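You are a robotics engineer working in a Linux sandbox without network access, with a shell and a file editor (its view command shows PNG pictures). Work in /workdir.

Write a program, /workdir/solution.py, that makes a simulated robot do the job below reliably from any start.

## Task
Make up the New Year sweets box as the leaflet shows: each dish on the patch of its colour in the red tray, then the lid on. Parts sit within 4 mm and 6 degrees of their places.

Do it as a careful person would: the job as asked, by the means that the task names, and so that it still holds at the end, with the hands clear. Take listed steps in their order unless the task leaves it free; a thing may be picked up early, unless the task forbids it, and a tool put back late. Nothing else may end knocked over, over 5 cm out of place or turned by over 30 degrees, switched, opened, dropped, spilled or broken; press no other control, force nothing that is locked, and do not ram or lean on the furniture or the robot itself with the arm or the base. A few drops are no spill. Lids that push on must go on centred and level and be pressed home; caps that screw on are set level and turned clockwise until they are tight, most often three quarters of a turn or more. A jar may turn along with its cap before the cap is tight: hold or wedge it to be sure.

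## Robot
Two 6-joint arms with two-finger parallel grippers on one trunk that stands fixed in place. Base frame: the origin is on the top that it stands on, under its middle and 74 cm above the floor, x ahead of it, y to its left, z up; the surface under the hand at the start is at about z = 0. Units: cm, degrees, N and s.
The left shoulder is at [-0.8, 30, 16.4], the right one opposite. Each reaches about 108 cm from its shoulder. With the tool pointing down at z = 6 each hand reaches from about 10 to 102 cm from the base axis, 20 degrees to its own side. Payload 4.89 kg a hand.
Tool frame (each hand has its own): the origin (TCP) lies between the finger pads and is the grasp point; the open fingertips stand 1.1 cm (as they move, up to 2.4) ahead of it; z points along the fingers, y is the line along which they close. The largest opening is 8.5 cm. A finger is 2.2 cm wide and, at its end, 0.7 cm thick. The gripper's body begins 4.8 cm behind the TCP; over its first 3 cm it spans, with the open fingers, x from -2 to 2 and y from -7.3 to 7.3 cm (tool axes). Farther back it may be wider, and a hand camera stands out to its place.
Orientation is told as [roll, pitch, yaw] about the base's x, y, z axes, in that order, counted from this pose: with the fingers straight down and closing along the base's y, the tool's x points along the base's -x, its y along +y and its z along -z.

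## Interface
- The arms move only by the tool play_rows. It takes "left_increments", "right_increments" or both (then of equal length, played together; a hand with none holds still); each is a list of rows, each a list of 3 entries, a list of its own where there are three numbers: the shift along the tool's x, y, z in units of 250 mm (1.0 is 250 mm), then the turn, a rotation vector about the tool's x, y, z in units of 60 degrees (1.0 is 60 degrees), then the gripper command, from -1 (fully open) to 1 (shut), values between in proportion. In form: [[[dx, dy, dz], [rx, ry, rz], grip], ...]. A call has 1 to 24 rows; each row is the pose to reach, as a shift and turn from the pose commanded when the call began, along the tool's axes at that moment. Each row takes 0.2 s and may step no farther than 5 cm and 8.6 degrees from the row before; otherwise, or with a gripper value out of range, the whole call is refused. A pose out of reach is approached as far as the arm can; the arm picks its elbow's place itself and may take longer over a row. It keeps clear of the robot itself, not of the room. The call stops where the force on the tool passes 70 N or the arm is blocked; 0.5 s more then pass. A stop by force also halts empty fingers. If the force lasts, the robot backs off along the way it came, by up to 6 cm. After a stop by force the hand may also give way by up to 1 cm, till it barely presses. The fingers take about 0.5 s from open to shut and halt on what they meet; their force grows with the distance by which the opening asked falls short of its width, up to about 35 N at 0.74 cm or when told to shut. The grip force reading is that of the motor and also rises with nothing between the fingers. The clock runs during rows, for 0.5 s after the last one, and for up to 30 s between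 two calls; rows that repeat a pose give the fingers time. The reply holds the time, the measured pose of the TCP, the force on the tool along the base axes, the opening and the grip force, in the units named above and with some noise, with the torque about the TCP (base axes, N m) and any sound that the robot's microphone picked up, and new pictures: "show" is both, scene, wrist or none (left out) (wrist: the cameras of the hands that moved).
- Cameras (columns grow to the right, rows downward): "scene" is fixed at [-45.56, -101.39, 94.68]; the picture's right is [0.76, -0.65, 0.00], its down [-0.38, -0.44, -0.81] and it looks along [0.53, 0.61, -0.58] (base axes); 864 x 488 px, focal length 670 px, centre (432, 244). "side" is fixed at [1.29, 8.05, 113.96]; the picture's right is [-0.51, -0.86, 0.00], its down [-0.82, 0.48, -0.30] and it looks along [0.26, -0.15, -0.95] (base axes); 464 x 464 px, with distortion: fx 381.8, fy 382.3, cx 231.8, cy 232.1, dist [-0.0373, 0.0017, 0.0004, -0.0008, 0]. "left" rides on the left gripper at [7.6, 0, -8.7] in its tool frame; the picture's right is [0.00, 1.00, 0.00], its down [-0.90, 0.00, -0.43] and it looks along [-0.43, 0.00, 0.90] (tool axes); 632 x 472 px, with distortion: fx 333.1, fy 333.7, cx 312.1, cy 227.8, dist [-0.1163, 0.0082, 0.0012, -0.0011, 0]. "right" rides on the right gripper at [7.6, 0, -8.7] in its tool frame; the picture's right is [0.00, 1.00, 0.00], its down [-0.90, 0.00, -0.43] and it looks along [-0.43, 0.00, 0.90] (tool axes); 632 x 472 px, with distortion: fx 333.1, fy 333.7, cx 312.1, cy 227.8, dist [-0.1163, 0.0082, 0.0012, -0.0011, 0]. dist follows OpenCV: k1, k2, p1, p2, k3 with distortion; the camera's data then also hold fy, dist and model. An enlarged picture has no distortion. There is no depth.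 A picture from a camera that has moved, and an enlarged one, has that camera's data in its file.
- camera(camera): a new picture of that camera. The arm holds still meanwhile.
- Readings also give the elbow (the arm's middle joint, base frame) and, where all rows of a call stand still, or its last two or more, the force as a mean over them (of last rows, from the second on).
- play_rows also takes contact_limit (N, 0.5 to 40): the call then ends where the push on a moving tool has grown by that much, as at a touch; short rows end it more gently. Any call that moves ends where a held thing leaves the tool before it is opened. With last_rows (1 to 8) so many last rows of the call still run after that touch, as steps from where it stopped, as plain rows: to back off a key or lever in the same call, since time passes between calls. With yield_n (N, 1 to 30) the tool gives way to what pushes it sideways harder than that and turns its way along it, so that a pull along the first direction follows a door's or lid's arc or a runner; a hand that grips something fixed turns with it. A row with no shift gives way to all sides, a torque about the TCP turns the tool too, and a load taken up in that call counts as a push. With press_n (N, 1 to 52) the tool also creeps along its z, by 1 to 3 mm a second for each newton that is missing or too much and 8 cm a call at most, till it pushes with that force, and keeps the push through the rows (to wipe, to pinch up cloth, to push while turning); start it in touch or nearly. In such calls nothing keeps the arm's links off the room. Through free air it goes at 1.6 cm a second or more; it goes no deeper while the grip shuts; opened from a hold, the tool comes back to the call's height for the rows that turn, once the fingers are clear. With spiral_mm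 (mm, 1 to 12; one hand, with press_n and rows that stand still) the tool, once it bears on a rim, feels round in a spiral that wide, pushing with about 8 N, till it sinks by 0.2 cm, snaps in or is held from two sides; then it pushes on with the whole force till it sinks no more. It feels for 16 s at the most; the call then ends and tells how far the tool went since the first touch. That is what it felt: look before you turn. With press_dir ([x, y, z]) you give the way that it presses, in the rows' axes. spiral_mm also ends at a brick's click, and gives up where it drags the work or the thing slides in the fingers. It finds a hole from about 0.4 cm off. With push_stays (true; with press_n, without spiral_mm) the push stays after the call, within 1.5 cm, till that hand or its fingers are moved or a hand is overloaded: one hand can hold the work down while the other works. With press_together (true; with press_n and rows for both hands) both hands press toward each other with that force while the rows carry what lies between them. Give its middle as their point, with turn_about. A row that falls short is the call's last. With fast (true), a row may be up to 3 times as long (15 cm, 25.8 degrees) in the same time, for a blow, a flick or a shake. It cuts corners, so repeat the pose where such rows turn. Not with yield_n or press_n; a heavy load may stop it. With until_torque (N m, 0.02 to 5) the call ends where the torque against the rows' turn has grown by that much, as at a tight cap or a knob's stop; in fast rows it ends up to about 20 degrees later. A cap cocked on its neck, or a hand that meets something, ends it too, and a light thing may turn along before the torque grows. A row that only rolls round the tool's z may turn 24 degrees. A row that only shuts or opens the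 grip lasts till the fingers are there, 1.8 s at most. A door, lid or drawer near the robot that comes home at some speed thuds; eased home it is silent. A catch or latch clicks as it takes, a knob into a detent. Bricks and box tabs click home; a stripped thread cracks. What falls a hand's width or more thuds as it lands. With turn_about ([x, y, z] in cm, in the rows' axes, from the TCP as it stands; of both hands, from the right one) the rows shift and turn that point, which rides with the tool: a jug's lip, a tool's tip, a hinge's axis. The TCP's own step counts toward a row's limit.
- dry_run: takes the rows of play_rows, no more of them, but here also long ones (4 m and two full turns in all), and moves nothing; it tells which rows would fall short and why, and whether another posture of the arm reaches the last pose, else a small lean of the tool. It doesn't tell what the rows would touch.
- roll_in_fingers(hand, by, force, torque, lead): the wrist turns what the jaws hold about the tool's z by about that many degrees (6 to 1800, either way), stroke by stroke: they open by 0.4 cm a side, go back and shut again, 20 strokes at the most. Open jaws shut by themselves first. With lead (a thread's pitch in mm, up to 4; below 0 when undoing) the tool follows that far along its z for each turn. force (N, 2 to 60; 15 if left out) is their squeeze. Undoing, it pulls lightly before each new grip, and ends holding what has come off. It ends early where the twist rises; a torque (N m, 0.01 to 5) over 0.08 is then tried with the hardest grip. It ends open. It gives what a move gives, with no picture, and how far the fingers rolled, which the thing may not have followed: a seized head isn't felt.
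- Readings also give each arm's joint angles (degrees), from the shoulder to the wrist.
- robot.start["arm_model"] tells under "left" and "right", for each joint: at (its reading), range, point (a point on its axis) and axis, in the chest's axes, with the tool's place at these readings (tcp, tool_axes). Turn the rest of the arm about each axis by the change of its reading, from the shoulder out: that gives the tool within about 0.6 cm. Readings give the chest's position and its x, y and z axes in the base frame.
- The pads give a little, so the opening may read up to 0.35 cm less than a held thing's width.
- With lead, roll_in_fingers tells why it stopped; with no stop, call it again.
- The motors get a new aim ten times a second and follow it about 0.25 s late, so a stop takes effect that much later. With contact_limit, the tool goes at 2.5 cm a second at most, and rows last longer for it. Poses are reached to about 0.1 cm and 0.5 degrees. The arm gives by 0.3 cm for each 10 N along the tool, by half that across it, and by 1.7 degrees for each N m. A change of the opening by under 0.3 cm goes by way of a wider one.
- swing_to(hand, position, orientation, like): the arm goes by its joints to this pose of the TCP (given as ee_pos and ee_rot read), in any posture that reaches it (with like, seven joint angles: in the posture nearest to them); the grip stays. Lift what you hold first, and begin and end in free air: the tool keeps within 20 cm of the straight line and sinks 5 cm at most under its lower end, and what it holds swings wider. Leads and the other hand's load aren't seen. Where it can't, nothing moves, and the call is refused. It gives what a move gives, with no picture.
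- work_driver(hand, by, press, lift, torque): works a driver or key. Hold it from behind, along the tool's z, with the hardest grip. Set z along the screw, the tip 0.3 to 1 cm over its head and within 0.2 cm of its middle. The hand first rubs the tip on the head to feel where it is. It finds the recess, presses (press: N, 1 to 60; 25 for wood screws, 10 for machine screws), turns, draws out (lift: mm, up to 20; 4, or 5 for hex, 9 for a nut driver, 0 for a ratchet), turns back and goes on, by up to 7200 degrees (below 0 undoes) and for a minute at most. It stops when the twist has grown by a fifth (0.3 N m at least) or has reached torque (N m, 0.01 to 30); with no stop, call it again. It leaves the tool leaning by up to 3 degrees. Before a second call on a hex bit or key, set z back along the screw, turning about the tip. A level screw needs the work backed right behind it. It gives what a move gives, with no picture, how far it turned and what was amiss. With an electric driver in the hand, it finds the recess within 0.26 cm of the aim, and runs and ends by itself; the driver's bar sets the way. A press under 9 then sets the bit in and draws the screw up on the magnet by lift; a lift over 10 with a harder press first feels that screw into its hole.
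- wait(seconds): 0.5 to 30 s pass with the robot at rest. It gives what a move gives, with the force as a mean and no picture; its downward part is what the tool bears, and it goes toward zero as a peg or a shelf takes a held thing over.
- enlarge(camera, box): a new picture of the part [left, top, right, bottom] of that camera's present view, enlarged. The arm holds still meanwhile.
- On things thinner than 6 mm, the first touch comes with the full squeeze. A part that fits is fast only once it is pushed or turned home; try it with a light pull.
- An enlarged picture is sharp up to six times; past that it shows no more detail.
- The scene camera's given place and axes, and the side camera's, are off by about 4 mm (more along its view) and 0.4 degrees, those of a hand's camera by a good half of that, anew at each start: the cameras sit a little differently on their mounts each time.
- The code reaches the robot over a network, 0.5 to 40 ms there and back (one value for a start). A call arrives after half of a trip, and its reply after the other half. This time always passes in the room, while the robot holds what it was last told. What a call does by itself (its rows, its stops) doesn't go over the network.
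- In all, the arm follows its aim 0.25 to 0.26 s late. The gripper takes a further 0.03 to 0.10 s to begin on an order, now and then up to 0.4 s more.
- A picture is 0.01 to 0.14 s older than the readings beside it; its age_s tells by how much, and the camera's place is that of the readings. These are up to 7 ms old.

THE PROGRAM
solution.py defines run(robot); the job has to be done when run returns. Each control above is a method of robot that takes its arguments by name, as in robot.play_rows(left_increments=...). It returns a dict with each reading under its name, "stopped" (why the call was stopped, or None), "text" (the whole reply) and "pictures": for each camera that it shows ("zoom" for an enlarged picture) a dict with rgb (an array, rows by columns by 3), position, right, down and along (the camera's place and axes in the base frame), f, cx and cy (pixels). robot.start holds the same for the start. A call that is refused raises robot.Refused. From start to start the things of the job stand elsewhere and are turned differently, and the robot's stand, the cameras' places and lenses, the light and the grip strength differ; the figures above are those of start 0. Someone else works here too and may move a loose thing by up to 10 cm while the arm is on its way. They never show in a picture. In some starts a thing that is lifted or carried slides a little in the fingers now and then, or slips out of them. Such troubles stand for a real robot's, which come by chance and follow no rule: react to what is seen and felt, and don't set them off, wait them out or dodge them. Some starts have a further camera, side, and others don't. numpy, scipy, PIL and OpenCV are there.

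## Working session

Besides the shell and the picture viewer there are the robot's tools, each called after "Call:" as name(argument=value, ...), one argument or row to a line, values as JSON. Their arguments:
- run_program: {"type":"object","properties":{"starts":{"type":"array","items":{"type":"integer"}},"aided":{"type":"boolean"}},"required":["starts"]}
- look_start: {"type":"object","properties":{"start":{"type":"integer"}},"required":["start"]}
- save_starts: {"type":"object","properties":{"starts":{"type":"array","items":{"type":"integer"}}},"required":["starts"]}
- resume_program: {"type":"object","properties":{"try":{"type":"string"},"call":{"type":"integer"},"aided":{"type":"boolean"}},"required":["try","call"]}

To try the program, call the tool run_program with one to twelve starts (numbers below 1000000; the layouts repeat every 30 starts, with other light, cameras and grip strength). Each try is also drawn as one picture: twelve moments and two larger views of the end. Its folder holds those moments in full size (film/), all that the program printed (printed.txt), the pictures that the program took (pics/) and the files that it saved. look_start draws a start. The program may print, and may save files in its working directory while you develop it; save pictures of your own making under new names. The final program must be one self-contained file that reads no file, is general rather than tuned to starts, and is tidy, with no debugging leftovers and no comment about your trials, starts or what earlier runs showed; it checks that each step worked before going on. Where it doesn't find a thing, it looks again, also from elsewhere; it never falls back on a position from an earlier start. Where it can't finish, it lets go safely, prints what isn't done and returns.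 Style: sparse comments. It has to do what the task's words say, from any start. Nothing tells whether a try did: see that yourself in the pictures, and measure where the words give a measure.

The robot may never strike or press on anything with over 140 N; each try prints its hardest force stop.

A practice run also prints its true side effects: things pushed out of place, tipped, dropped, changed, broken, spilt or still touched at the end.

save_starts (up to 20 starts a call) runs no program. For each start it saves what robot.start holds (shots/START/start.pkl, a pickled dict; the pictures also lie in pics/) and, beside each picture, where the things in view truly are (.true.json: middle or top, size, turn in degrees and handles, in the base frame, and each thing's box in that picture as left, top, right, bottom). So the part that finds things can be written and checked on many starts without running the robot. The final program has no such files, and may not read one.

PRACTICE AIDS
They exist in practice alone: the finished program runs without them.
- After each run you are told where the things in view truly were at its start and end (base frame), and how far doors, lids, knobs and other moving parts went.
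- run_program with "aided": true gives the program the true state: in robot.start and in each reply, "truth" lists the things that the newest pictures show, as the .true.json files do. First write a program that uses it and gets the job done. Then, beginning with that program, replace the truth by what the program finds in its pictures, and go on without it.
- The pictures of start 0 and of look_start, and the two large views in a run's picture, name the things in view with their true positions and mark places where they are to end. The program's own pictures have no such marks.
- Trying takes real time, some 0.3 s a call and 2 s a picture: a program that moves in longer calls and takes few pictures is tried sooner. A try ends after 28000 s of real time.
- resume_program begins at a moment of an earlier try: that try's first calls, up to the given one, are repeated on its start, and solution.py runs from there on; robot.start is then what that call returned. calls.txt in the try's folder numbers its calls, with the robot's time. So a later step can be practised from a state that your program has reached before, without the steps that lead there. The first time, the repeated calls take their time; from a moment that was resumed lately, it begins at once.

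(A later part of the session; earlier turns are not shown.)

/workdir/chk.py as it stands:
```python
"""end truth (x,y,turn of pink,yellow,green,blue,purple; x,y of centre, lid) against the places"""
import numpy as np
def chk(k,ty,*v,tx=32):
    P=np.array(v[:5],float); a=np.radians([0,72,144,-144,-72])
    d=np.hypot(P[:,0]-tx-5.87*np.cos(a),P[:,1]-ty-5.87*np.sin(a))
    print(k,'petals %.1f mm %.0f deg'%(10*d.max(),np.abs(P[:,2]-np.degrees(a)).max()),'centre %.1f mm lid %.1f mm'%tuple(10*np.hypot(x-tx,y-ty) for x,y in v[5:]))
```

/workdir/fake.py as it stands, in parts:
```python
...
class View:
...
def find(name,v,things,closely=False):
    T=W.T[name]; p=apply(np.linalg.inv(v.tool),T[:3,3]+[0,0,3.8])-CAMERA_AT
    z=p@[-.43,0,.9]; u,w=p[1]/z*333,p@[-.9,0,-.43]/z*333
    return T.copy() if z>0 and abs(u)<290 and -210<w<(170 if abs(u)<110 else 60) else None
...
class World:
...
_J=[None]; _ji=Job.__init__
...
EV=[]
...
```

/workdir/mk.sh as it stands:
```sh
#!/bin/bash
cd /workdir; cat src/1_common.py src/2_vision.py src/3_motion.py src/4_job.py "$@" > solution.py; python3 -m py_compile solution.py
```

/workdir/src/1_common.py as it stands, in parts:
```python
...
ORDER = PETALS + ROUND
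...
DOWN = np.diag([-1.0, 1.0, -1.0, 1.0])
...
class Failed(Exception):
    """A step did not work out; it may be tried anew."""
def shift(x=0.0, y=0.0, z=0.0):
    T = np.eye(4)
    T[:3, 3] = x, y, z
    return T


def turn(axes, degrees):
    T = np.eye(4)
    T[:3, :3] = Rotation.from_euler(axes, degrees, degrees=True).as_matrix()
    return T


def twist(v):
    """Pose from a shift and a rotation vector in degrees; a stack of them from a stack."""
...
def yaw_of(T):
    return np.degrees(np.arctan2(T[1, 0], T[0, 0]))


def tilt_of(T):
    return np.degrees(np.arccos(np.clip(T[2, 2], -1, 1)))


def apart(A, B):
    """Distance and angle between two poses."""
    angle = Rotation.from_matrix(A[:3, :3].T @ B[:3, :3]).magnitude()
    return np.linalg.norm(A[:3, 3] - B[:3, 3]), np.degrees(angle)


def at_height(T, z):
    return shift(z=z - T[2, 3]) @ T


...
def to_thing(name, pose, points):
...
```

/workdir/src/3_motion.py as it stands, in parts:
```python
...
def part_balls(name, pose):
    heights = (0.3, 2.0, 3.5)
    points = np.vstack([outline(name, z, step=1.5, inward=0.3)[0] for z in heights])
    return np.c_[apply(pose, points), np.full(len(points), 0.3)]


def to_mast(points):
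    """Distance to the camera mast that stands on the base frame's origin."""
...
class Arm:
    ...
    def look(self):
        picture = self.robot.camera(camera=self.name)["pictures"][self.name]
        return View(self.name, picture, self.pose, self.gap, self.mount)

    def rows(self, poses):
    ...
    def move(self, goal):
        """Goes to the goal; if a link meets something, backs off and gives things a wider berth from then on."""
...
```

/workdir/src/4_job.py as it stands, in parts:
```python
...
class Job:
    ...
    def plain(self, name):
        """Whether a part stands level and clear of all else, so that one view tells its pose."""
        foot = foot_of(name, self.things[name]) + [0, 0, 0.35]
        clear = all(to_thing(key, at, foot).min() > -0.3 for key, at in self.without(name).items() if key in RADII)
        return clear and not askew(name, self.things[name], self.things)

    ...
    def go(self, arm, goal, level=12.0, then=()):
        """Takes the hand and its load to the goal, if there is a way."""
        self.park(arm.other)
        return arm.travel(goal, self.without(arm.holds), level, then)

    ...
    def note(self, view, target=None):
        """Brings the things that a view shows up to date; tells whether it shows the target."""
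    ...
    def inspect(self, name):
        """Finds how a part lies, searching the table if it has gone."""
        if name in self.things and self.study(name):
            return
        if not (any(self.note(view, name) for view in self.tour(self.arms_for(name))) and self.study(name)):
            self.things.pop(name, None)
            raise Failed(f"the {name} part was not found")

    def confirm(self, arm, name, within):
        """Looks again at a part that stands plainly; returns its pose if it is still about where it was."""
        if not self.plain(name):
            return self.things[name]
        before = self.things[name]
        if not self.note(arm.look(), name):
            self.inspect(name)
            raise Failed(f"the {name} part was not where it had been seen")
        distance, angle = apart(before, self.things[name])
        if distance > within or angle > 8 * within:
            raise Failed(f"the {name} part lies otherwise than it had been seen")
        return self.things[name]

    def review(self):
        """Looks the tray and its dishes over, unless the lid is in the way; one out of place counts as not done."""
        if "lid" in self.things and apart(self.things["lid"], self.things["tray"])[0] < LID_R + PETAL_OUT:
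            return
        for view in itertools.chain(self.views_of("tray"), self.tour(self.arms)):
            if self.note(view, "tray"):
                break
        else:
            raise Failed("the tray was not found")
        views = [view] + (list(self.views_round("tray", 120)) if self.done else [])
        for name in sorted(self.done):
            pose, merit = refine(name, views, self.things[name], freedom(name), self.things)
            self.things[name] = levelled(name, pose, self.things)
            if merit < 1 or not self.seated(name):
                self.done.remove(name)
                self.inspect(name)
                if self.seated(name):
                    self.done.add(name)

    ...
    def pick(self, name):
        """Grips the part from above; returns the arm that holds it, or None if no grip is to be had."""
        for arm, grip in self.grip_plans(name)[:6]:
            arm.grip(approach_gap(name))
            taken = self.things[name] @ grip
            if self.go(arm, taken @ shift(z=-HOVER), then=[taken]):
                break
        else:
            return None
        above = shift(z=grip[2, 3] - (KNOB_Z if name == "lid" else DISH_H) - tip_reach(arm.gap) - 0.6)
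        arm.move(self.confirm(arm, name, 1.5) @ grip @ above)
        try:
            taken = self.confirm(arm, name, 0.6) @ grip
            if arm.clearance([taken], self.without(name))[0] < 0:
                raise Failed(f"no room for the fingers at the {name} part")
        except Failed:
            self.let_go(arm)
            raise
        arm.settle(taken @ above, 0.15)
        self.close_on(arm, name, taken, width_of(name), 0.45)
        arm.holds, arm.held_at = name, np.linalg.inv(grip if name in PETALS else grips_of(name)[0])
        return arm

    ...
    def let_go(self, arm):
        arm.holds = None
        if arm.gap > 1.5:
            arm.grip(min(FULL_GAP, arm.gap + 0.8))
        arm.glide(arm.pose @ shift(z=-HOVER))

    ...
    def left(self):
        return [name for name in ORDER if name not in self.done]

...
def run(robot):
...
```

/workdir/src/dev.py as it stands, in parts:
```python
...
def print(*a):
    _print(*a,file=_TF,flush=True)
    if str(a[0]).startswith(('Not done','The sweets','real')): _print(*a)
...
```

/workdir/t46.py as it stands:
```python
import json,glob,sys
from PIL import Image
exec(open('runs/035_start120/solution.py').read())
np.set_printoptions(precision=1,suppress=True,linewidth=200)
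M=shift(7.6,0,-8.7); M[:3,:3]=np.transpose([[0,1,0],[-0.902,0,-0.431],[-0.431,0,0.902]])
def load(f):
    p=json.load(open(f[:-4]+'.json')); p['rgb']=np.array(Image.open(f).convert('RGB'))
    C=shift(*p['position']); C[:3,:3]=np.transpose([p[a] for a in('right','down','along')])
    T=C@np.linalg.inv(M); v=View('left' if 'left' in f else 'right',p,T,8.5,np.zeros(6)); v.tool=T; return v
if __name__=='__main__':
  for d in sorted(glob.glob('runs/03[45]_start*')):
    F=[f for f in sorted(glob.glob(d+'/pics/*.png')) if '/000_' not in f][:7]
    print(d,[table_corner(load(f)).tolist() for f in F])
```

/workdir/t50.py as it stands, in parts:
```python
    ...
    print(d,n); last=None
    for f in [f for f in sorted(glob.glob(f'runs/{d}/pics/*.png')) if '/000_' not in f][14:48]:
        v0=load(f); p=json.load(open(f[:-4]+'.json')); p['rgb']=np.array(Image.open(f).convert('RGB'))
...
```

Call:
run_program(
  starts=[149,151,152,156,158,159,166,180],
)

```text
start 149: the program ran to its end; ended at 432 s after 311 calls; force stops 0; side effects: none; picture: runs/038_start149/film.png
truly, at the start (base frame, cm): pink petal dish middle [6.6, -15.0, 1.9], turned 112.0 degrees; yellow petal dish middle [23.6, 42.8, 1.9], turned 62.0 degrees; green petal dish middle [35.0, 27.5, 1.9], turned -166.0 degrees; blue petal dish middle [18.3, -29.4, 1.9], turned -160.0 degrees; purple petal dish middle [12.2, 17.7, 1.9], turned 95.0 degrees; round centre dish middle [36.7, 40.1, 1.9], turned -126.0 degrees; gift tray lid middle [49.5, -27.9, 3.6], turned 173.0 degrees; leaflet middle [54.6, 8.0, 13.3], turned -93.0 degrees; round gift tray middle [32.0, 2.0, 1.1], turned -90.0 degrees
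truly, at the end (base frame, cm): pink petal dish middle [37.8, 2.0, 2.5], turned 0.0 degrees; yellow petal dish middle [33.8, 7.6, 2.5], turned 72.0 degrees; green petal dish middle [27.3, 5.5, 2.5], turned 145.0 degrees; blue petal dish middle [27.3, -1.5, 2.5], turned -144.0 degrees; purple petal dish middle [33.7, -3.5, 2.5], turned -72.0 degrees; round centre dish middle [32.0, 2.0, 2.5], turned -126.0 degrees; gift tray lid middle [32.1, 2.0, 4.2], turned 173.0 degrees
the yellow part lies otherwise than it had been seen
The sweets box is made up.

start 151: the program ran to its end; ended at 385 s after 279 calls; force stops 0; side effects: none; picture: runs/038_start151/film.png
truly, at the start (base frame, cm): pink petal dish middle [23.8, -21.0, 1.9], turned 178.0 degrees; yellow petal dish middle [11.2, 26.7, 1.9], turned -122.0 degrees; green petal dish middle [43.2, 22.3, 1.9], turned 125.0 degrees; blue petal dish middle [25.1, -40.4, 1.9], turned 104.0 degrees; purple petal dish middle [28.8, 24.7, 1.9], turned -130.0 degrees; round centre dish middle [42.3, 35.8, 1.9], turned 126.0 degrees; gift tray lid middle [51.6, -31.8, 3.6], turned 92.0 degrees; leaflet middle [61.2, 3.2, 13.3], turned -88.0 degrees; round gift tray middle [32.0, 2.0, 1.1], turned -90.0 degrees
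truly, at the end (base frame, cm): pink petal dish middle [37.8, 1.9, 2.5], turned 0.0 degrees; yellow petal dish middle [33.8, 7.6, 2.5], turned 72.0 degrees; green petal dish middle [27.2, 5.5, 2.5], turned 144.0 degrees; blue petal dish middle [27.3, -1.5, 2.5], turned -143.0 degrees; purple petal dish middle [33.8, -3.6, 2.5], turned -72.0 degrees; round centre dish middle [31.9, 1.9, 2.5], turned 126.0 degrees; gift tray lid middle [32.2, 1.9, 4.2], turned 92.0 degrees
The sweets box is made up.

start 152: the program ran to its end; ended at 413 s after 293 calls; force stops 0; side effects: none; picture: runs/038_start152/film.png
truly, at the start (base frame, cm): pink petal dish middle [10.2, -13.2, 1.9], turned 135.0 degrees; yellow petal dish middle [20.0, 34.6, 1.9], turned -70.0 degrees; green petal dish middle [37.4, 30.1, 1.9], turned 74.0 degrees; blue petal dish middle [23.7, -27.9, 1.9], turned -95.0 degrees; purple petal dish middle [31.8, 20.8, 1.9], turned 98.0 degrees; round centre dish middle [7.6, 13.5, 1.9], turned 74.0 degrees; gift tray lid middle [40.9, -30.7, 3.6], turned -90.0 degrees; leaflet middle [62.4, -3.0, 13.3], turned -90.0 degrees
truly, at the end (base frame, cm): pink petal dish middle [37.9, -3.1, 2.5], turned 0.0 degrees; yellow petal dish middle [33.9, 2.6, 2.5], turned 72.0 degrees; green petal dish middle [27.3, 0.5, 2.5], turned 144.0 degrees; blue petal dish middle [27.2, -6.4, 2.5], turned -144.0 degrees; purple petal dish middle [33.8, -8.6, 2.5], turned -72.0 degrees; round centre dish middle [32.0, -3.1, 2.5], turned 74.0 degrees; gift tray lid middle [32.1, -3.2, 4.2], turned -91.0 degrees
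The sweets box is made up.

start 156: the program ran to its end; ended at 490 s after 356 calls; force stops 0; side effects: none; picture: runs/038_start156/film.png
truly, at the start (base frame, cm): pink petal dish middle [11.2, 1.8, 1.9], turned -37.0 degrees; yellow petal dish middle [23.7, 49.1, 1.9], turned -156.0 degrees; green petal dish middle [36.2, 29.6, 1.9], turned -160.0 degrees; blue petal dish middle [24.0, -24.6, 1.9], turned 178.0 degrees; purple petal dish middle [18.0, 29.5, 1.9], turned -4.0 degrees; round centre dish middle [39.3, 54.5, 1.9], turned 47.0 degrees; gift tray lid middle [44.4, -18.5, 3.6], turned -86.0 degrees; leaflet middle [57.3, 18.1, 13.3], turned -87.0 degrees; round gift tray middle [32.0, 12.0, 1.1], turned -90.0 degrees
truly, at the end (base frame, cm): pink petal dish middle [37.9, 11.9, 2.5], turned 0.0 degrees; yellow petal dish middle [33.9, 17.6, 2.5], turned 72.0 degrees; green petal dish middle [27.3, 15.5, 2.5], turned 144.0 degrees; blue petal dish middle [27.2, 8.5, 2.5], turned -144.0 degrees; purple petal dish middle [33.8, 6.5, 2.5], turned -72.0 degrees; round centre dish middle [32.0, 11.9, 2.5], turned 45.0 degrees; gift tray lid middle [32.0, 11.9, 4.2], turned -84.0 degrees
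the centre part has slipped from the fingers
the centre part has slipped from the fingers
The sweets box is made up.

start 158: the program ran to its end; ended at 444 s after 319 calls; force stops 0; side effects: none; picture: runs/038_start158/film.png
truly, at the start (base frame, cm): pink petal dish middle [12.5, -25.1, 1.9], turned -16.0 degrees; yellow petal dish middle [23.5, 22.1, 1.9], turned 155.0 degrees; green petal dish middle [37.9, 11.5, 1.9], turned -104.0 degrees; blue petal dish middle [19.9, -42.9, 1.9], turned -172.0 degrees; purple petal dish middle [48.5, 22.7, 1.9], turned -44.0 degrees; round centre dish middle [32.7, 36.9, 1.9], turned -136.0 degrees; gift tray lid middle [42.0, -31.6, 3.6], turned -88.0 degrees; leaflet middle [62.4, -8.0, 13.3], turned -90.0 degrees; matcha biscuit pack middle [34.3, -85.9, 1.1], turned -84.0 degrees; matcha biscuit pack middle [45.4, -85.7, 1.1], turned -99.0 degrees; strawberry biscuit pack middle [23.7, -85.6, 1.1], turned -79.0 degrees; matcha biscuit pack middle [34.2, -97.8, 1.1], turned -91.0 degrees; blueberry biscuit pack middle [45.0, -97.6, 1.1], turned -80.0 degrees
truly, at the end (base frame, cm): pink petal dish middle [37.9, -7.9, 2.5], turned 0.0 degrees; yellow petal dish middle [33.8, -2.4, 2.5], turned 72.0 degrees; green petal dish middle [27.2, -4.6, 2.5], turned 144.0 degrees; blue petal dish middle [27.3, -11.5, 2.5], turned -144.0 degrees; purple petal dish middle [33.8, -13.5, 2.5], turned -72.0 degrees; round centre dish middle [31.9, -8.0, 2.5], turned -135.0 degrees; gift tray lid middle [32.1, -7.9, 4.2], turned -88.0 degrees
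the yellow part has slipped from the fingers
The sweets box is made up.

start 159: the program ran to its end; ended at 452 s after 327 calls; force stops 0; side effects: none; picture: runs/038_start159/film.png
truly, at the start (base frame, cm): pink petal dish middle [29.2, -21.9, 1.9], turned 78.0 degrees; yellow petal dish middle [4.8, 17.8, 1.9], turned -76.0 degrees; green petal dish middle [56.4, 34.0, 1.9], turned 124.0 degrees; blue petal dish middle [21.8, -35.2, 1.9], turned 129.0 degrees; purple petal dish middle [29.0, 20.7, 1.9], turned 150.0 degrees; round centre dish middle [42.1, 41.8, 1.9], turned -32.0 degrees; gift tray lid middle [51.9, -32.3, 3.6], turned -90.0 degrees; leaflet middle [60.7, 2.4, 13.3], turned -89.0 degrees; round gift tray middle [32.0, 2.0, 1.1], turned -90.0 degrees
truly, at the end (base frame, cm): pink petal dish middle [37.9, 2.0, 2.5], turned 0.0 degrees; yellow petal dish middle [33.9, 7.6, 2.5], turned 72.0 degrees; green petal dish middle [27.3, 5.5, 2.5], turned 144.0 degrees; blue petal dish middle [27.3, -1.4, 2.5], turned -144.0 degrees; purple petal dish middle [33.8, -3.5, 2.5], turned -72.0 degrees; round centre dish middle [32.0, 2.0, 2.5], turned -30.0 degrees; gift tray lid middle [32.1, 2.0, 4.2], turned -90.0 degrees
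the yellow part was not where it had been seen
the yellow part was not where it had been seen
the yellow part was not where it had been seen
the yellow part was not where it had been seen
the blue part was not where it had been seen
The sweets box is made up.

start 166: the program ran to its end; ended at 401 s after 292 calls; force stops 0; side effects: none; picture: runs/038_start166/film.png
truly, at the start (base frame, cm): pink petal dish middle [9.4, -16.8, 1.9], turned 40.0 degrees; yellow petal dish middle [8.1, 22.5, 1.9], turned -21.0 degrees; green petal dish middle [39.6, 20.6, 1.9], turned 143.0 degrees; blue petal dish middle [21.8, -28.4, 1.9], turned 164.0 degrees; purple petal dish middle [22.2, 21.6, 1.9], turned -38.0 degrees; round centre dish middle [47.5, 32.6, 1.9], turned 14.0 degrees; gift tray lid middle [37.5, -24.0, 3.6], turned -90.0 degrees; leaflet middle [57.4, 2.0, 13.3], turned -90.0 degrees; round gift tray middle [27.0, 2.0, 1.1], turned -90.0 degrees
truly, at the end (base frame, cm): pink petal dish middle [32.9, 2.0, 2.5], turned 0.0 degrees; yellow petal dish middle [28.9, 7.6, 2.5], turned 71.0 degrees; green petal dish middle [22.3, 5.5, 2.5], turned 144.0 degrees; blue petal dish middle [22.3, -1.5, 2.5], turned -144.0 degrees; purple petal dish middle [28.7, -3.5, 2.5], turned -72.0 degrees; round centre dish middle [27.0, 2.0, 2.5], turned 11.0 degrees; gift tray lid middle [27.1, 2.0, 4.2], turned -90.0 degrees
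the blue part lies otherwise than it had been seen
The sweets box is made up.

start 180: the program ran to its end; ended at 438 s after 333 calls; force stops 0; side effects: none; picture: runs/038_start180/film.png
truly, at the start (base frame, cm): pink petal dish middle [13.9, -16.7, 1.9], turned -17.0 degrees; yellow petal dish middle [22.3, 25.6, 1.9], turned -102.0 degrees; green petal dish middle [36.3, 9.9, 1.9], turned 163.0 degrees; blue petal dish middle [20.6, -30.6, 1.9], turned -98.0 degrees; purple petal dish middle [11.8, 6.2, 1.9], turned -99.0 degrees; round centre dish middle [43.2, 25.6, 1.9], turned 164.0 degrees; gift tray lid middle [37.4, -35.1, 3.6], turned 0.0 degrees; leaflet middle [62.4, -8.0, 13.3], turned -90.0 degrees; round gift tray middle [32.0, -8.0, 1.1], turned -90.0 degrees; matcha biscuit pack middle [45.4, -85.7, 1.1], turned -99.0 degrees
truly, at the end (base frame, cm): pink petal dish middle [37.8, -7.9, 2.5], turned 0.0 degrees; yellow petal dish middle [33.8, -2.5, 2.5], turned 72.0 degrees; green petal dish middle [27.2, -4.6, 2.5], turned 145.0 degrees; blue petal dish middle [27.3, -11.5, 2.5], turned -143.0 degrees; purple petal dish middle [33.8, -13.6, 2.5], turned -72.0 degrees; round centre dish middle [32.0, -8.1, 2.5], turned 164.0 degrees; gift tray lid middle [32.0, -8.2, 4.2], turned 1.0 degrees
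the purple part has slipped in the fingers
the purple part has slipped from the fingers
the green part has slipped from the fingers
The sweets box is made up.
```

```bash
cd /workdir && export OMP_NUM_THREADS=1 OPENBLAS_NUM_THREADS=1 && python3 - <<'E'
from chk import chk
chk(149,2,(37.8,2,0),(33.8,7.6,72),(27.3,5.5,145),(27.3,-1.5,-144),(33.7,-3.5,-72),(32,2),(32.1,2))
chk(151,2,(37.8,1.9,0),(33.8,7.6,72),(27.2,5.5,144),(27.3,-1.5,-143),(33.8,-3.6,-72),(31.9,1.9),(32.2,1.9))
chk(152,-3,(37.9,-3.1,0),(33.9,2.6,72),(27.3,.5,144),(27.2,-6.4,-144),(33.8,-8.6,-72),(32,-3.1),(32.1,-3.2))
chk(156,12,(37.9,11.9,0),(33.9,17.6,72),(27.3,15.5,144),(27.2,8.5,-144),(33.8,6.5,-72),(32,11.9),(32,11.9))
chk(158,-8,(37.9,-7.9,0),(33.8,-2.4,72),(27.2,-4.6,144),(27.3,-11.5,-144),(33.8,-13.5,-72),(31.9,-8),(32.1,-7.9))
chk(159,2,(37.9,2,0),(33.9,7.6,72),(27.3,5.5,144),(27.3,-1.4,-144),(33.8,-3.5,-72),(32,2),(32.1,2))
chk(166,2,(32.9,2,0),(28.9,7.6,71),(22.3,5.5,144),(22.3,-1.5,-144),(28.7,-3.5,-72),(27,2),(27.1,2),tx=27)
chk(180,-8,(37.8,-7.9,0),(33.8,-2.5,72),(27.2,-4.6,145),(27.3,-11.5,-143),(33.8,-13.6,-72),(32,-8.1),(32,-8.2))
E
cat > t51.py <<'E'
from t46 import *
ims=[]
for d,n in (('038_start159','yellow'),('034_start138','yellow'),('038_start159','blue')):
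    print(d,n); last=None
    for f in [f for f in sorted(glob.glob(f'runs/{d}/pics/*.png')) if '/000_' not in f]:
        v0=load(f); p=json.load(open(f[:-4]+'.json')); p['rgb']=np.array(Image.open(f).convert('RGB'))
        v=View(v0.hand,p,v0.tool,0.0,np.zeros(6)); P=find(n,v,{} if last is None else {n:last})
        near=last is not None and np.linalg.norm((last-v0.tool)[:3,3])<15
        if P is not None:
            if near or last is None or apart(last,P)[0]>1.5: print('  ',f[-14:],'tool',v0.tool[:3,3],'part',P[:2,3],'%.0f'%yaw_of(P))
            last=P
            if np.hypot(*(P[:2,3]-[32,2]))<9: break
        elif near:
            print('  ',f[-14:],'tool',v0.tool[:3,3],'lean %.0f yaw %.0f'%(180-tilt_of(v0.tool),yaw_of(v0.tool@DOWN)),'NONE')
            if v0.tool[2,3]>10.5: ims.append(cv2.putText(cv2.resize(p['rgb'],(421,315)),d[-3:]+' '+f.split('/')[-1],(5,20),0,0.6,(255,255,255),2))
ims=(ims+[0*ims[0]]*12)[:12]
Image.fromarray(np.vstack([np.hstack(ims[i:i+3]) for i in (0,3,6,9)])).save('miss1.png')
E
python3 t51.py
```

```text
149 petals 1.4 mm 1 deg centre 0.0 mm lid 1.0 mm
151 petals 1.2 mm 1 deg centre 1.4 mm lid 2.2 mm
152 petals 1.0 mm 0 deg centre 1.0 mm lid 2.2 mm
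156 petals 1.0 mm 0 deg centre 1.0 mm lid 1.0 mm
158 petals 1.0 mm 0 deg centre 1.0 mm lid 1.4 mm
159 petals 0.9 mm 0 deg centre 0.0 mm lid 1.0 mm
166 petals 1.4 mm 1 deg centre 0.0 mm lid 1.0 mm
180 petals 1.2 mm 1 deg centre 1.0 mm lid 2.0 mm
038_start159 yellow
   s/015_left.png tool [26. 12. 32.] part [ 5.1 17.1] -76
   s/103_left.png tool [ 8.5 16.8 13.3] lean 25 yaw -0 NONE
   s/112_left.png tool [ 8.1 17.4 13.1] lean 25 yaw 0 NONE
   s/120_left.png tool [ 8.2 17.3 13.2] lean 25 yaw 0 NONE
   s/129_left.png tool [ 8.1 17.4 13. ] lean 25 yaw -0 NONE
   s/137_left.png tool [ 5.9 14.2 13.2] part [ 5.1 17.2] -76
   s/144_left.png tool [13.   7.3 14.1] part [11.8 10.3] -76
   s/151_left.png tool [11.4 10.7 11.3] part [11.1 11.1] -76
   s/153_left.png tool [11.5 10.8  5.9] lean 0 yaw -166 NONE
   s/159_left.png tool [11.5 10.7  5. ] lean 0 yaw -167 NONE
   s/176_left.png tool [34.   7.7 11.7] part [34.2  7.2] 72
034_start138 yellow
   s/011_left.png tool [33.9 12.  33.9] part [21.4 36.1] 91
   s/158_left.png tool [24.5 34.5 13.1] lean 25 yaw -30 NONE
   /170_right.png tool [21.5 35.8 11.4] part [21.6 35.6] 92
   /172_right.png tool [21.4 35.9  6. ] lean 0 yaw -179 NONE
   s/180_left.png tool [24.  34.4 16.8] part [18.4 28.8] 96
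   s/188_left.png tool [19.6 26.  13. ] part [18.3 28.7] 96
   s/195_left.png tool [22.6 14.2 13.9] part [21.4 17.1] 96
   s/200_left.png tool [21.6 17.2 11.4] part [21.4 17.2] 96
   s/202_left.png tool [21.6 17.1  5.8] part [21.4 17.2] 96
   s/208_left.png tool [21.5 17.1  5. ] lean 0 yaw 6 NONE
   s/224_left.png tool [33.8  7.7 11.7] part [33.9  7.9] 72
038_start159 blue
   /028_right.png tool [ 34.1 -12.   34. ] part [ 21.6 -35.1] 129
   s/220_left.png tool [ 21.7 -35.2  11.3] part [ 21.2 -35.1] 129
   s/222_left.png tool [ 21.6 -35.2   5.8] part [ 24.  -42.1] 128
   s/241_left.png tool [ 24.8 -42.8  11.4] part [ 24.2 -42.7] 128
   s/243_left.png tool [ 24.6 -42.8   5.9] lean 0 yaw -142 NONE
   s/249_left.png tool [ 24.6 -42.9   5. ] lean 0 yaw -143 NONE
   s/266_left.png tool [27.2 -1.5 11.7] part [27.  -2.1] -145
```

View /workdir/miss1.png

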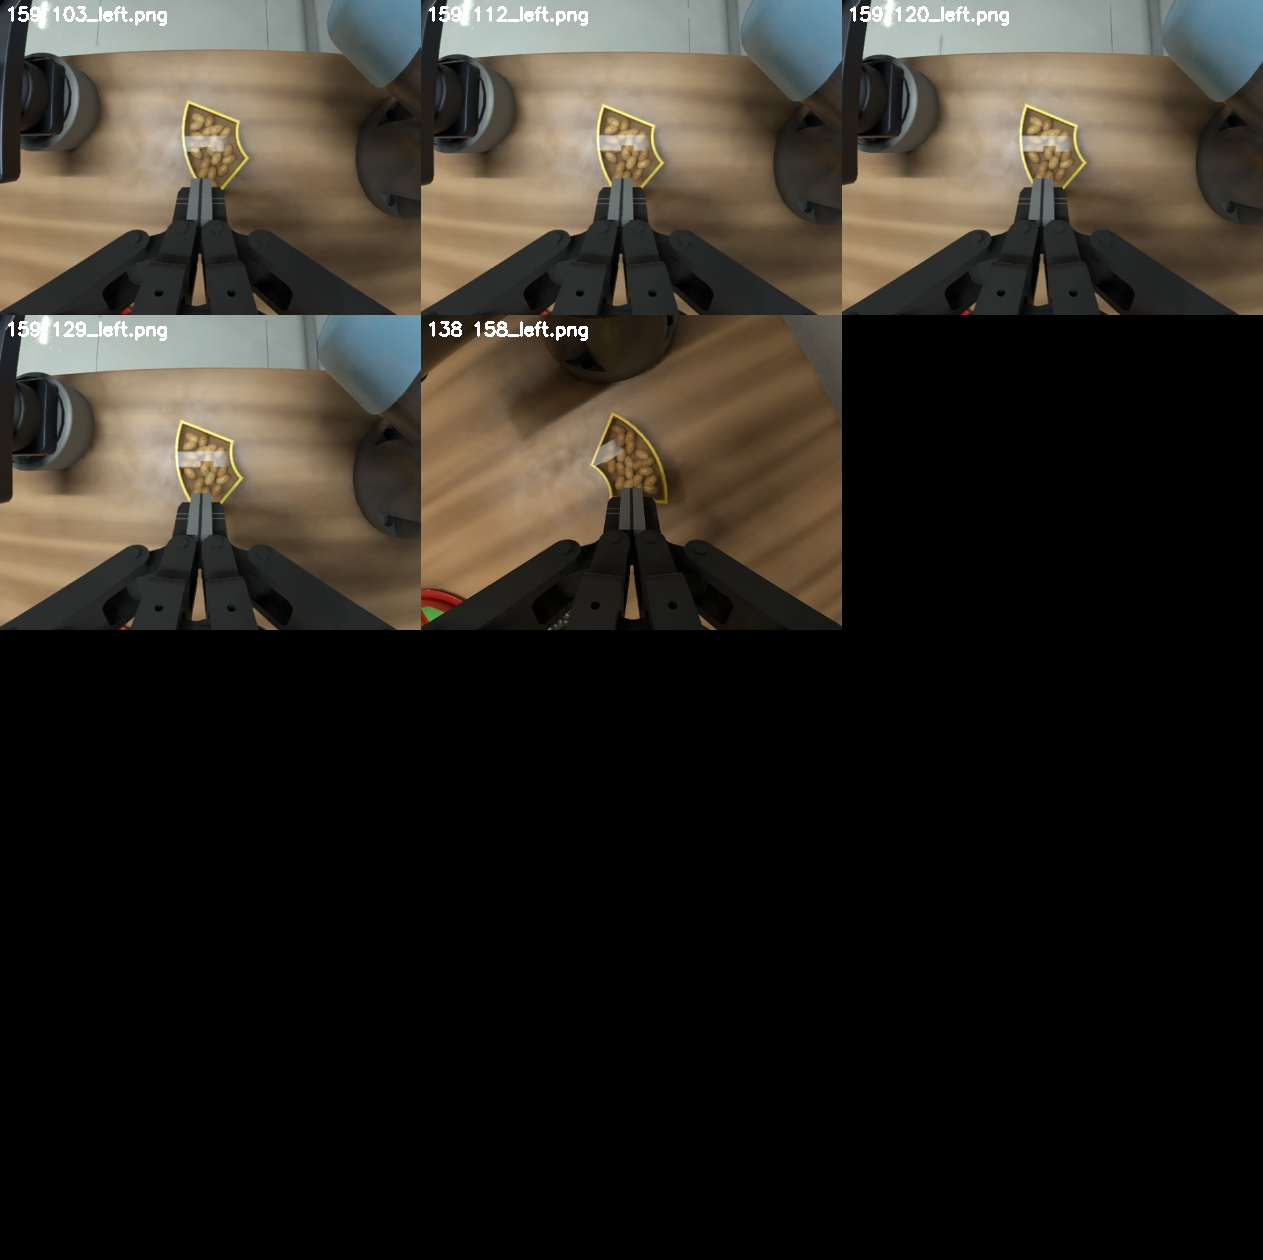

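```bash
cd /workdir && export OMP_NUM_THREADS=1 OPENBLAS_NUM_THREADS=1 && python3 - <<'E'
p='src/4_job.py'; s=open(p).read()
def rep(old,new):
    global s
    assert s.count(old)==1,old; s=s.replace(old,new)
a=s.index("    def confirm("); b=s.index("    def review(")
s=s[:a]+'''    def confirm(self, arm, name, within):
        """Looks again at a part that stands plainly, from elsewhere if need be; returns its pose if it has stayed."""
        before, here = self.things[name], arm.pose
        if not self.plain(name):
            return before
        seen = self.note(arm.look(), name)
        if not seen:
            self.inspect(name)
        distance, angle = apart(before, self.things[name])
        if distance > within or angle > 8 * within:
            raise Failed(f"the {name} part is not where it had been seen")
        if not (seen or self.go(arm, here)):
            raise Failed(f"no way back to the {name} part")
        return self.things[name]

'''+s[b:]
rep('''        arm.move(self.confirm(arm, name, 1.5) @ grip @ above)
''','''        near = self.confirm(arm, name, 1.5) @ grip @ above
        arm.move(near)
''')
rep('''        except Failed:
            self.let_go(arm)
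            raise
''','''        except Failed:
            if apart(arm.pose, near)[0] < 1:
                self.let_go(arm)
            raise
''')
open(p,'w').write(s)
E
cat > fuzz.py <<'E'
"""fake.py with random slips, moved parts and missed looks"""
import sys,os,traceback
os.environ.setdefault('DY','0')
exec(open('fake.py').read().split("if __name__=='__main__':")[0])
def free(n,T):
    e=part_balls(n,T)[:,:3]; c=W.T['tray'][:2,3]
    r=[to_thing(m,P,e).min() for m,P in W.T.items() if m!=n]+[to_mast(e).min()]+[np.hypot(e[:,0]-6,e[:,1]-y).min()-7.8 for y in(-42,42)]
    return min(r)>0.5 and e[:,0].min()>-5 and e[:,0].max()<c[0]+41 and np.abs(e[:,1]-c[1]).max()<59
_pr=World.play_rows
def pr(s,**k):
    h='left' if 'left_increments' in k else 'right'; key=h+'_increments'; rows=k[key]
    if h in s.held and len(k)==1 and len(rows)>4 and R.random()<0.25:
        cut=R.integers(1,len(rows)); P0=shift(*s.rd[h+'_ee_pos'])@turn('xyz',s.rd[h+'_ee_rot'])@DOWN; n,H=s.held[h]
        T=at_height(P0@twist(np.r_[np.array(rows[cut][0])*25,np.array(rows[cut][1])*60])@H,0)
        if free(n,T): s.T[n]=T; del s.held[h]; s.rd[h+'_finger_gap']=0; EV.append('(slip)')
    elif not s.held and len(k)==1 and len(rows)>2 and _J[0].arms[0].berth is not None and s.calls>35 and R.random()<0.05 and _J[0].left():
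        n=_J[0].left()[0]; a=R.uniform(0,7); d=R.uniform(3,10); T=shift(d*np.cos(a),d*np.sin(a))@s.T[n]
        if s.T[n][2,3]<0.3 and free(n,T): s.T[n]=T; EV.append('(mv)')
    r=_pr(s,**k)
    if r['stopped'] and 'blocked' in r['stopped']: BAD.append('BLOCK '+'/'.join(f.name for f in traceback.extract_stack()[-6:-2]))
    return r
World.play_rows=pr
_find=find
def find(name,v,things,closely=False):
    if closely and name==BLIND and any(f.name=='confirm' for f in traceback.extract_stack()[-3:]): return None
    return _find(name,v,things,closely)
_p=print; MSG=[]
def print(*a): MSG.append(str(a[0]))
for k in eval(sys.argv[1]):
    R=np.random.default_rng(k); W=World(k%30); EV.clear(); MSG.clear(); BAD=[]; BLIND=ORDER[R.integers(7)]
    try: run(W)
    except Exception: BAD.append(traceback.format_exc()[-700:]); MSG.append('CRASH')
    ok=MSG[-1].startswith('The sweets')
    _p(k,k%30,'OK' if ok else 'FAIL','wall %.1f'%W.minroom,'calls',W.calls,BAD or '',dict(collections.Counter(m for m in MSG[:-1] if 'slipped' not in m and 'not where' not in m)) or '','' if ok else (MSG[-1],W.T[_J[0].left()[0]][:2,3],''.join(EV)[-150:]),flush=True)
E
(python3 fuzz.py "[30*i+k for i in range(6) for k in (0,8,10,26)]" > z1.txt 2>&1 & python3 fuzz.py "[k for k in range(30) if k not in (0,8,10,26)]" > z2.txt 2>&1; wait); cat z1.txt z2.txt | cut -c1-420
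```

```text
0 0 OK wall 1.9 calls 216   
8 8 OK wall 0.5 calls 207 ['BLOCK work/recover/let_go/glide']  
10 10 OK wall 2.1 calls 211   
26 26 OK wall 1.5 calls 287   
30 0 OK wall 1.9 calls 213   
38 8 OK wall 2.1 calls 222   
40 10 OK wall 2.1 calls 249   
56 26 OK wall 1.9 calls 206   
60 0 OK wall 1.9 calls 313   
68 8 OK wall 1.9 calls 272   
70 10 OK wall 2.1 calls 208   
86 26 OK wall 1.9 calls 200   
90 0 OK wall 2.1 calls 265   
98 8 OK wall 0.5 calls 315 ['BLOCK work/recover/let_go/glide', 'BLOCK work/recover/let_go/glide'] {'the fingers did not get round the pink part': 1} 
100 10 OK wall 2.1 calls 201   
116 26 OK wall 1.9 calls 322  {'the fingers did not get round the green part': 1} 
120 0 OK wall 2.1 calls 172   
128 8 OK wall 2.1 calls 282   
130 10 OK wall 1.9 calls 292  {'the fingers did not get round the blue part': 1} 
146 26 OK wall 1.9 calls 283  {'the fingers did not get round the lid part': 1} 
150 0 OK wall 2.1 calls 199  {'the fingers did not get round the lid part': 1} 
158 8 OK wall 2.1 calls 257   
160 10 OK wall 2.0 calls 278   
176 26 OK wall 1.5 calls 319  {'the fingers did not get round the yellow part': 2} 
1 1 OK wall 5.3 calls 260  {'the fingers did not get round the blue part': 2} 
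2 2 OK wall 2.4 calls 187   
3 3 OK wall 9.0 calls 233   
4 4 OK wall 9.0 calls 181   
5 5 OK wall 5.8 calls 208   
6 6 OK wall 3.1 calls 242   
7 7 OK wall 3.6 calls 250   
9 9 OK wall 3.0 calls 218   
11 11 OK wall 5.5 calls 324   
12 12 OK wall 9.0 calls 237   
13 13 OK wall 2.8 calls 230   
14 14 OK wall 3.0 calls 286  {'the fingers did not get round the yellow part': 1} 
15 15 OK wall 9.0 calls 230  {'the fingers did not get round the centre part': 1} 
16 16 OK wall 2.6 calls 191   
17 17 OK wall 9.0 calls 228   
18 18 OK wall 3.8 calls 214   
19 19 OK wall 2.5 calls 284  {'the fingers did not get round the green part': 1} 
20 20 OK wall 1.9 calls 266  {'the fingers did not get round the green part': 1} 
21 21 OK wall 9.0 calls 197  {'the fingers did not get round the pink part': 1} 
22 22 OK wall 6.0 calls 211   
23 23 OK wall 3.4 calls 252   
24 24 OK wall 6.8 calls 176   
25 25 OK wall 2.5 calls 262   
27 27 OK wall 2.4 calls 346  {'the fingers did not get round the purple part': 1} 
28 28 OK wall 2.3 calls 186   
29 29 OK wall 2.4 calls 227   
```

```bash
cd /workdir && md5sum solution.py && wc -l src/*.py && cat mk.sh && diff -r src src_old8
```

```text
7c4d2218256c8d432ba503e40e9f3cce  solution.py
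  173 src/1_common.py
  539 src/2_vision.py
  337 src/3_motion.py
  604 src/4_job.py
    1 src/case.py
  111 src/dev.py
   25 src/drops.py
    1 src/modes.py
   11 src/probe.py
   14 src/resume.py
   29 src/stub_vision.py
 1845 total
#!/bin/bash
cd /workdir; cat src/1_common.py src/2_vision.py src/3_motion.py src/4_job.py "$@" > solution.py; python3 -m py_compile solution.py
diff -r src/4_job.py src_old8/4_job.py
243,244c243
<         """Looks again at a part that stands plainly, from elsewhere if need be; returns its pose if it has stayed."""
<         before, here = self.things[name], arm.pose
---
>         """Looks again at a part that stands plainly; returns its pose if it is still about where it was."""
246,248c245,247
<             return before
<         seen = self.note(arm.look(), name)
<         if not seen:
---
>             return self.things[name]
>         before = self.things[name]
>         if not self.note(arm.look(), name):
249a249
>             raise Failed(f"the {name} part was not where it had been seen")
252,254c252
<             raise Failed(f"the {name} part is not where it had been seen")
<         if not (seen or self.go(arm, here)):
<             raise Failed(f"no way back to the {name} part")
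---
>             raise Failed(f"the {name} part lies otherwise than it had been seen")
402,403c400
<         near = self.confirm(arm, name, 1.5) @ grip @ above
<         arm.move(near)
---
>         arm.move(self.confirm(arm, name, 1.5) @ grip @ above)
409,410c406
<             if apart(arm.pose, near)[0] < 1:
<                 self.let_go(arm)
---
>             self.let_go(arm)
```

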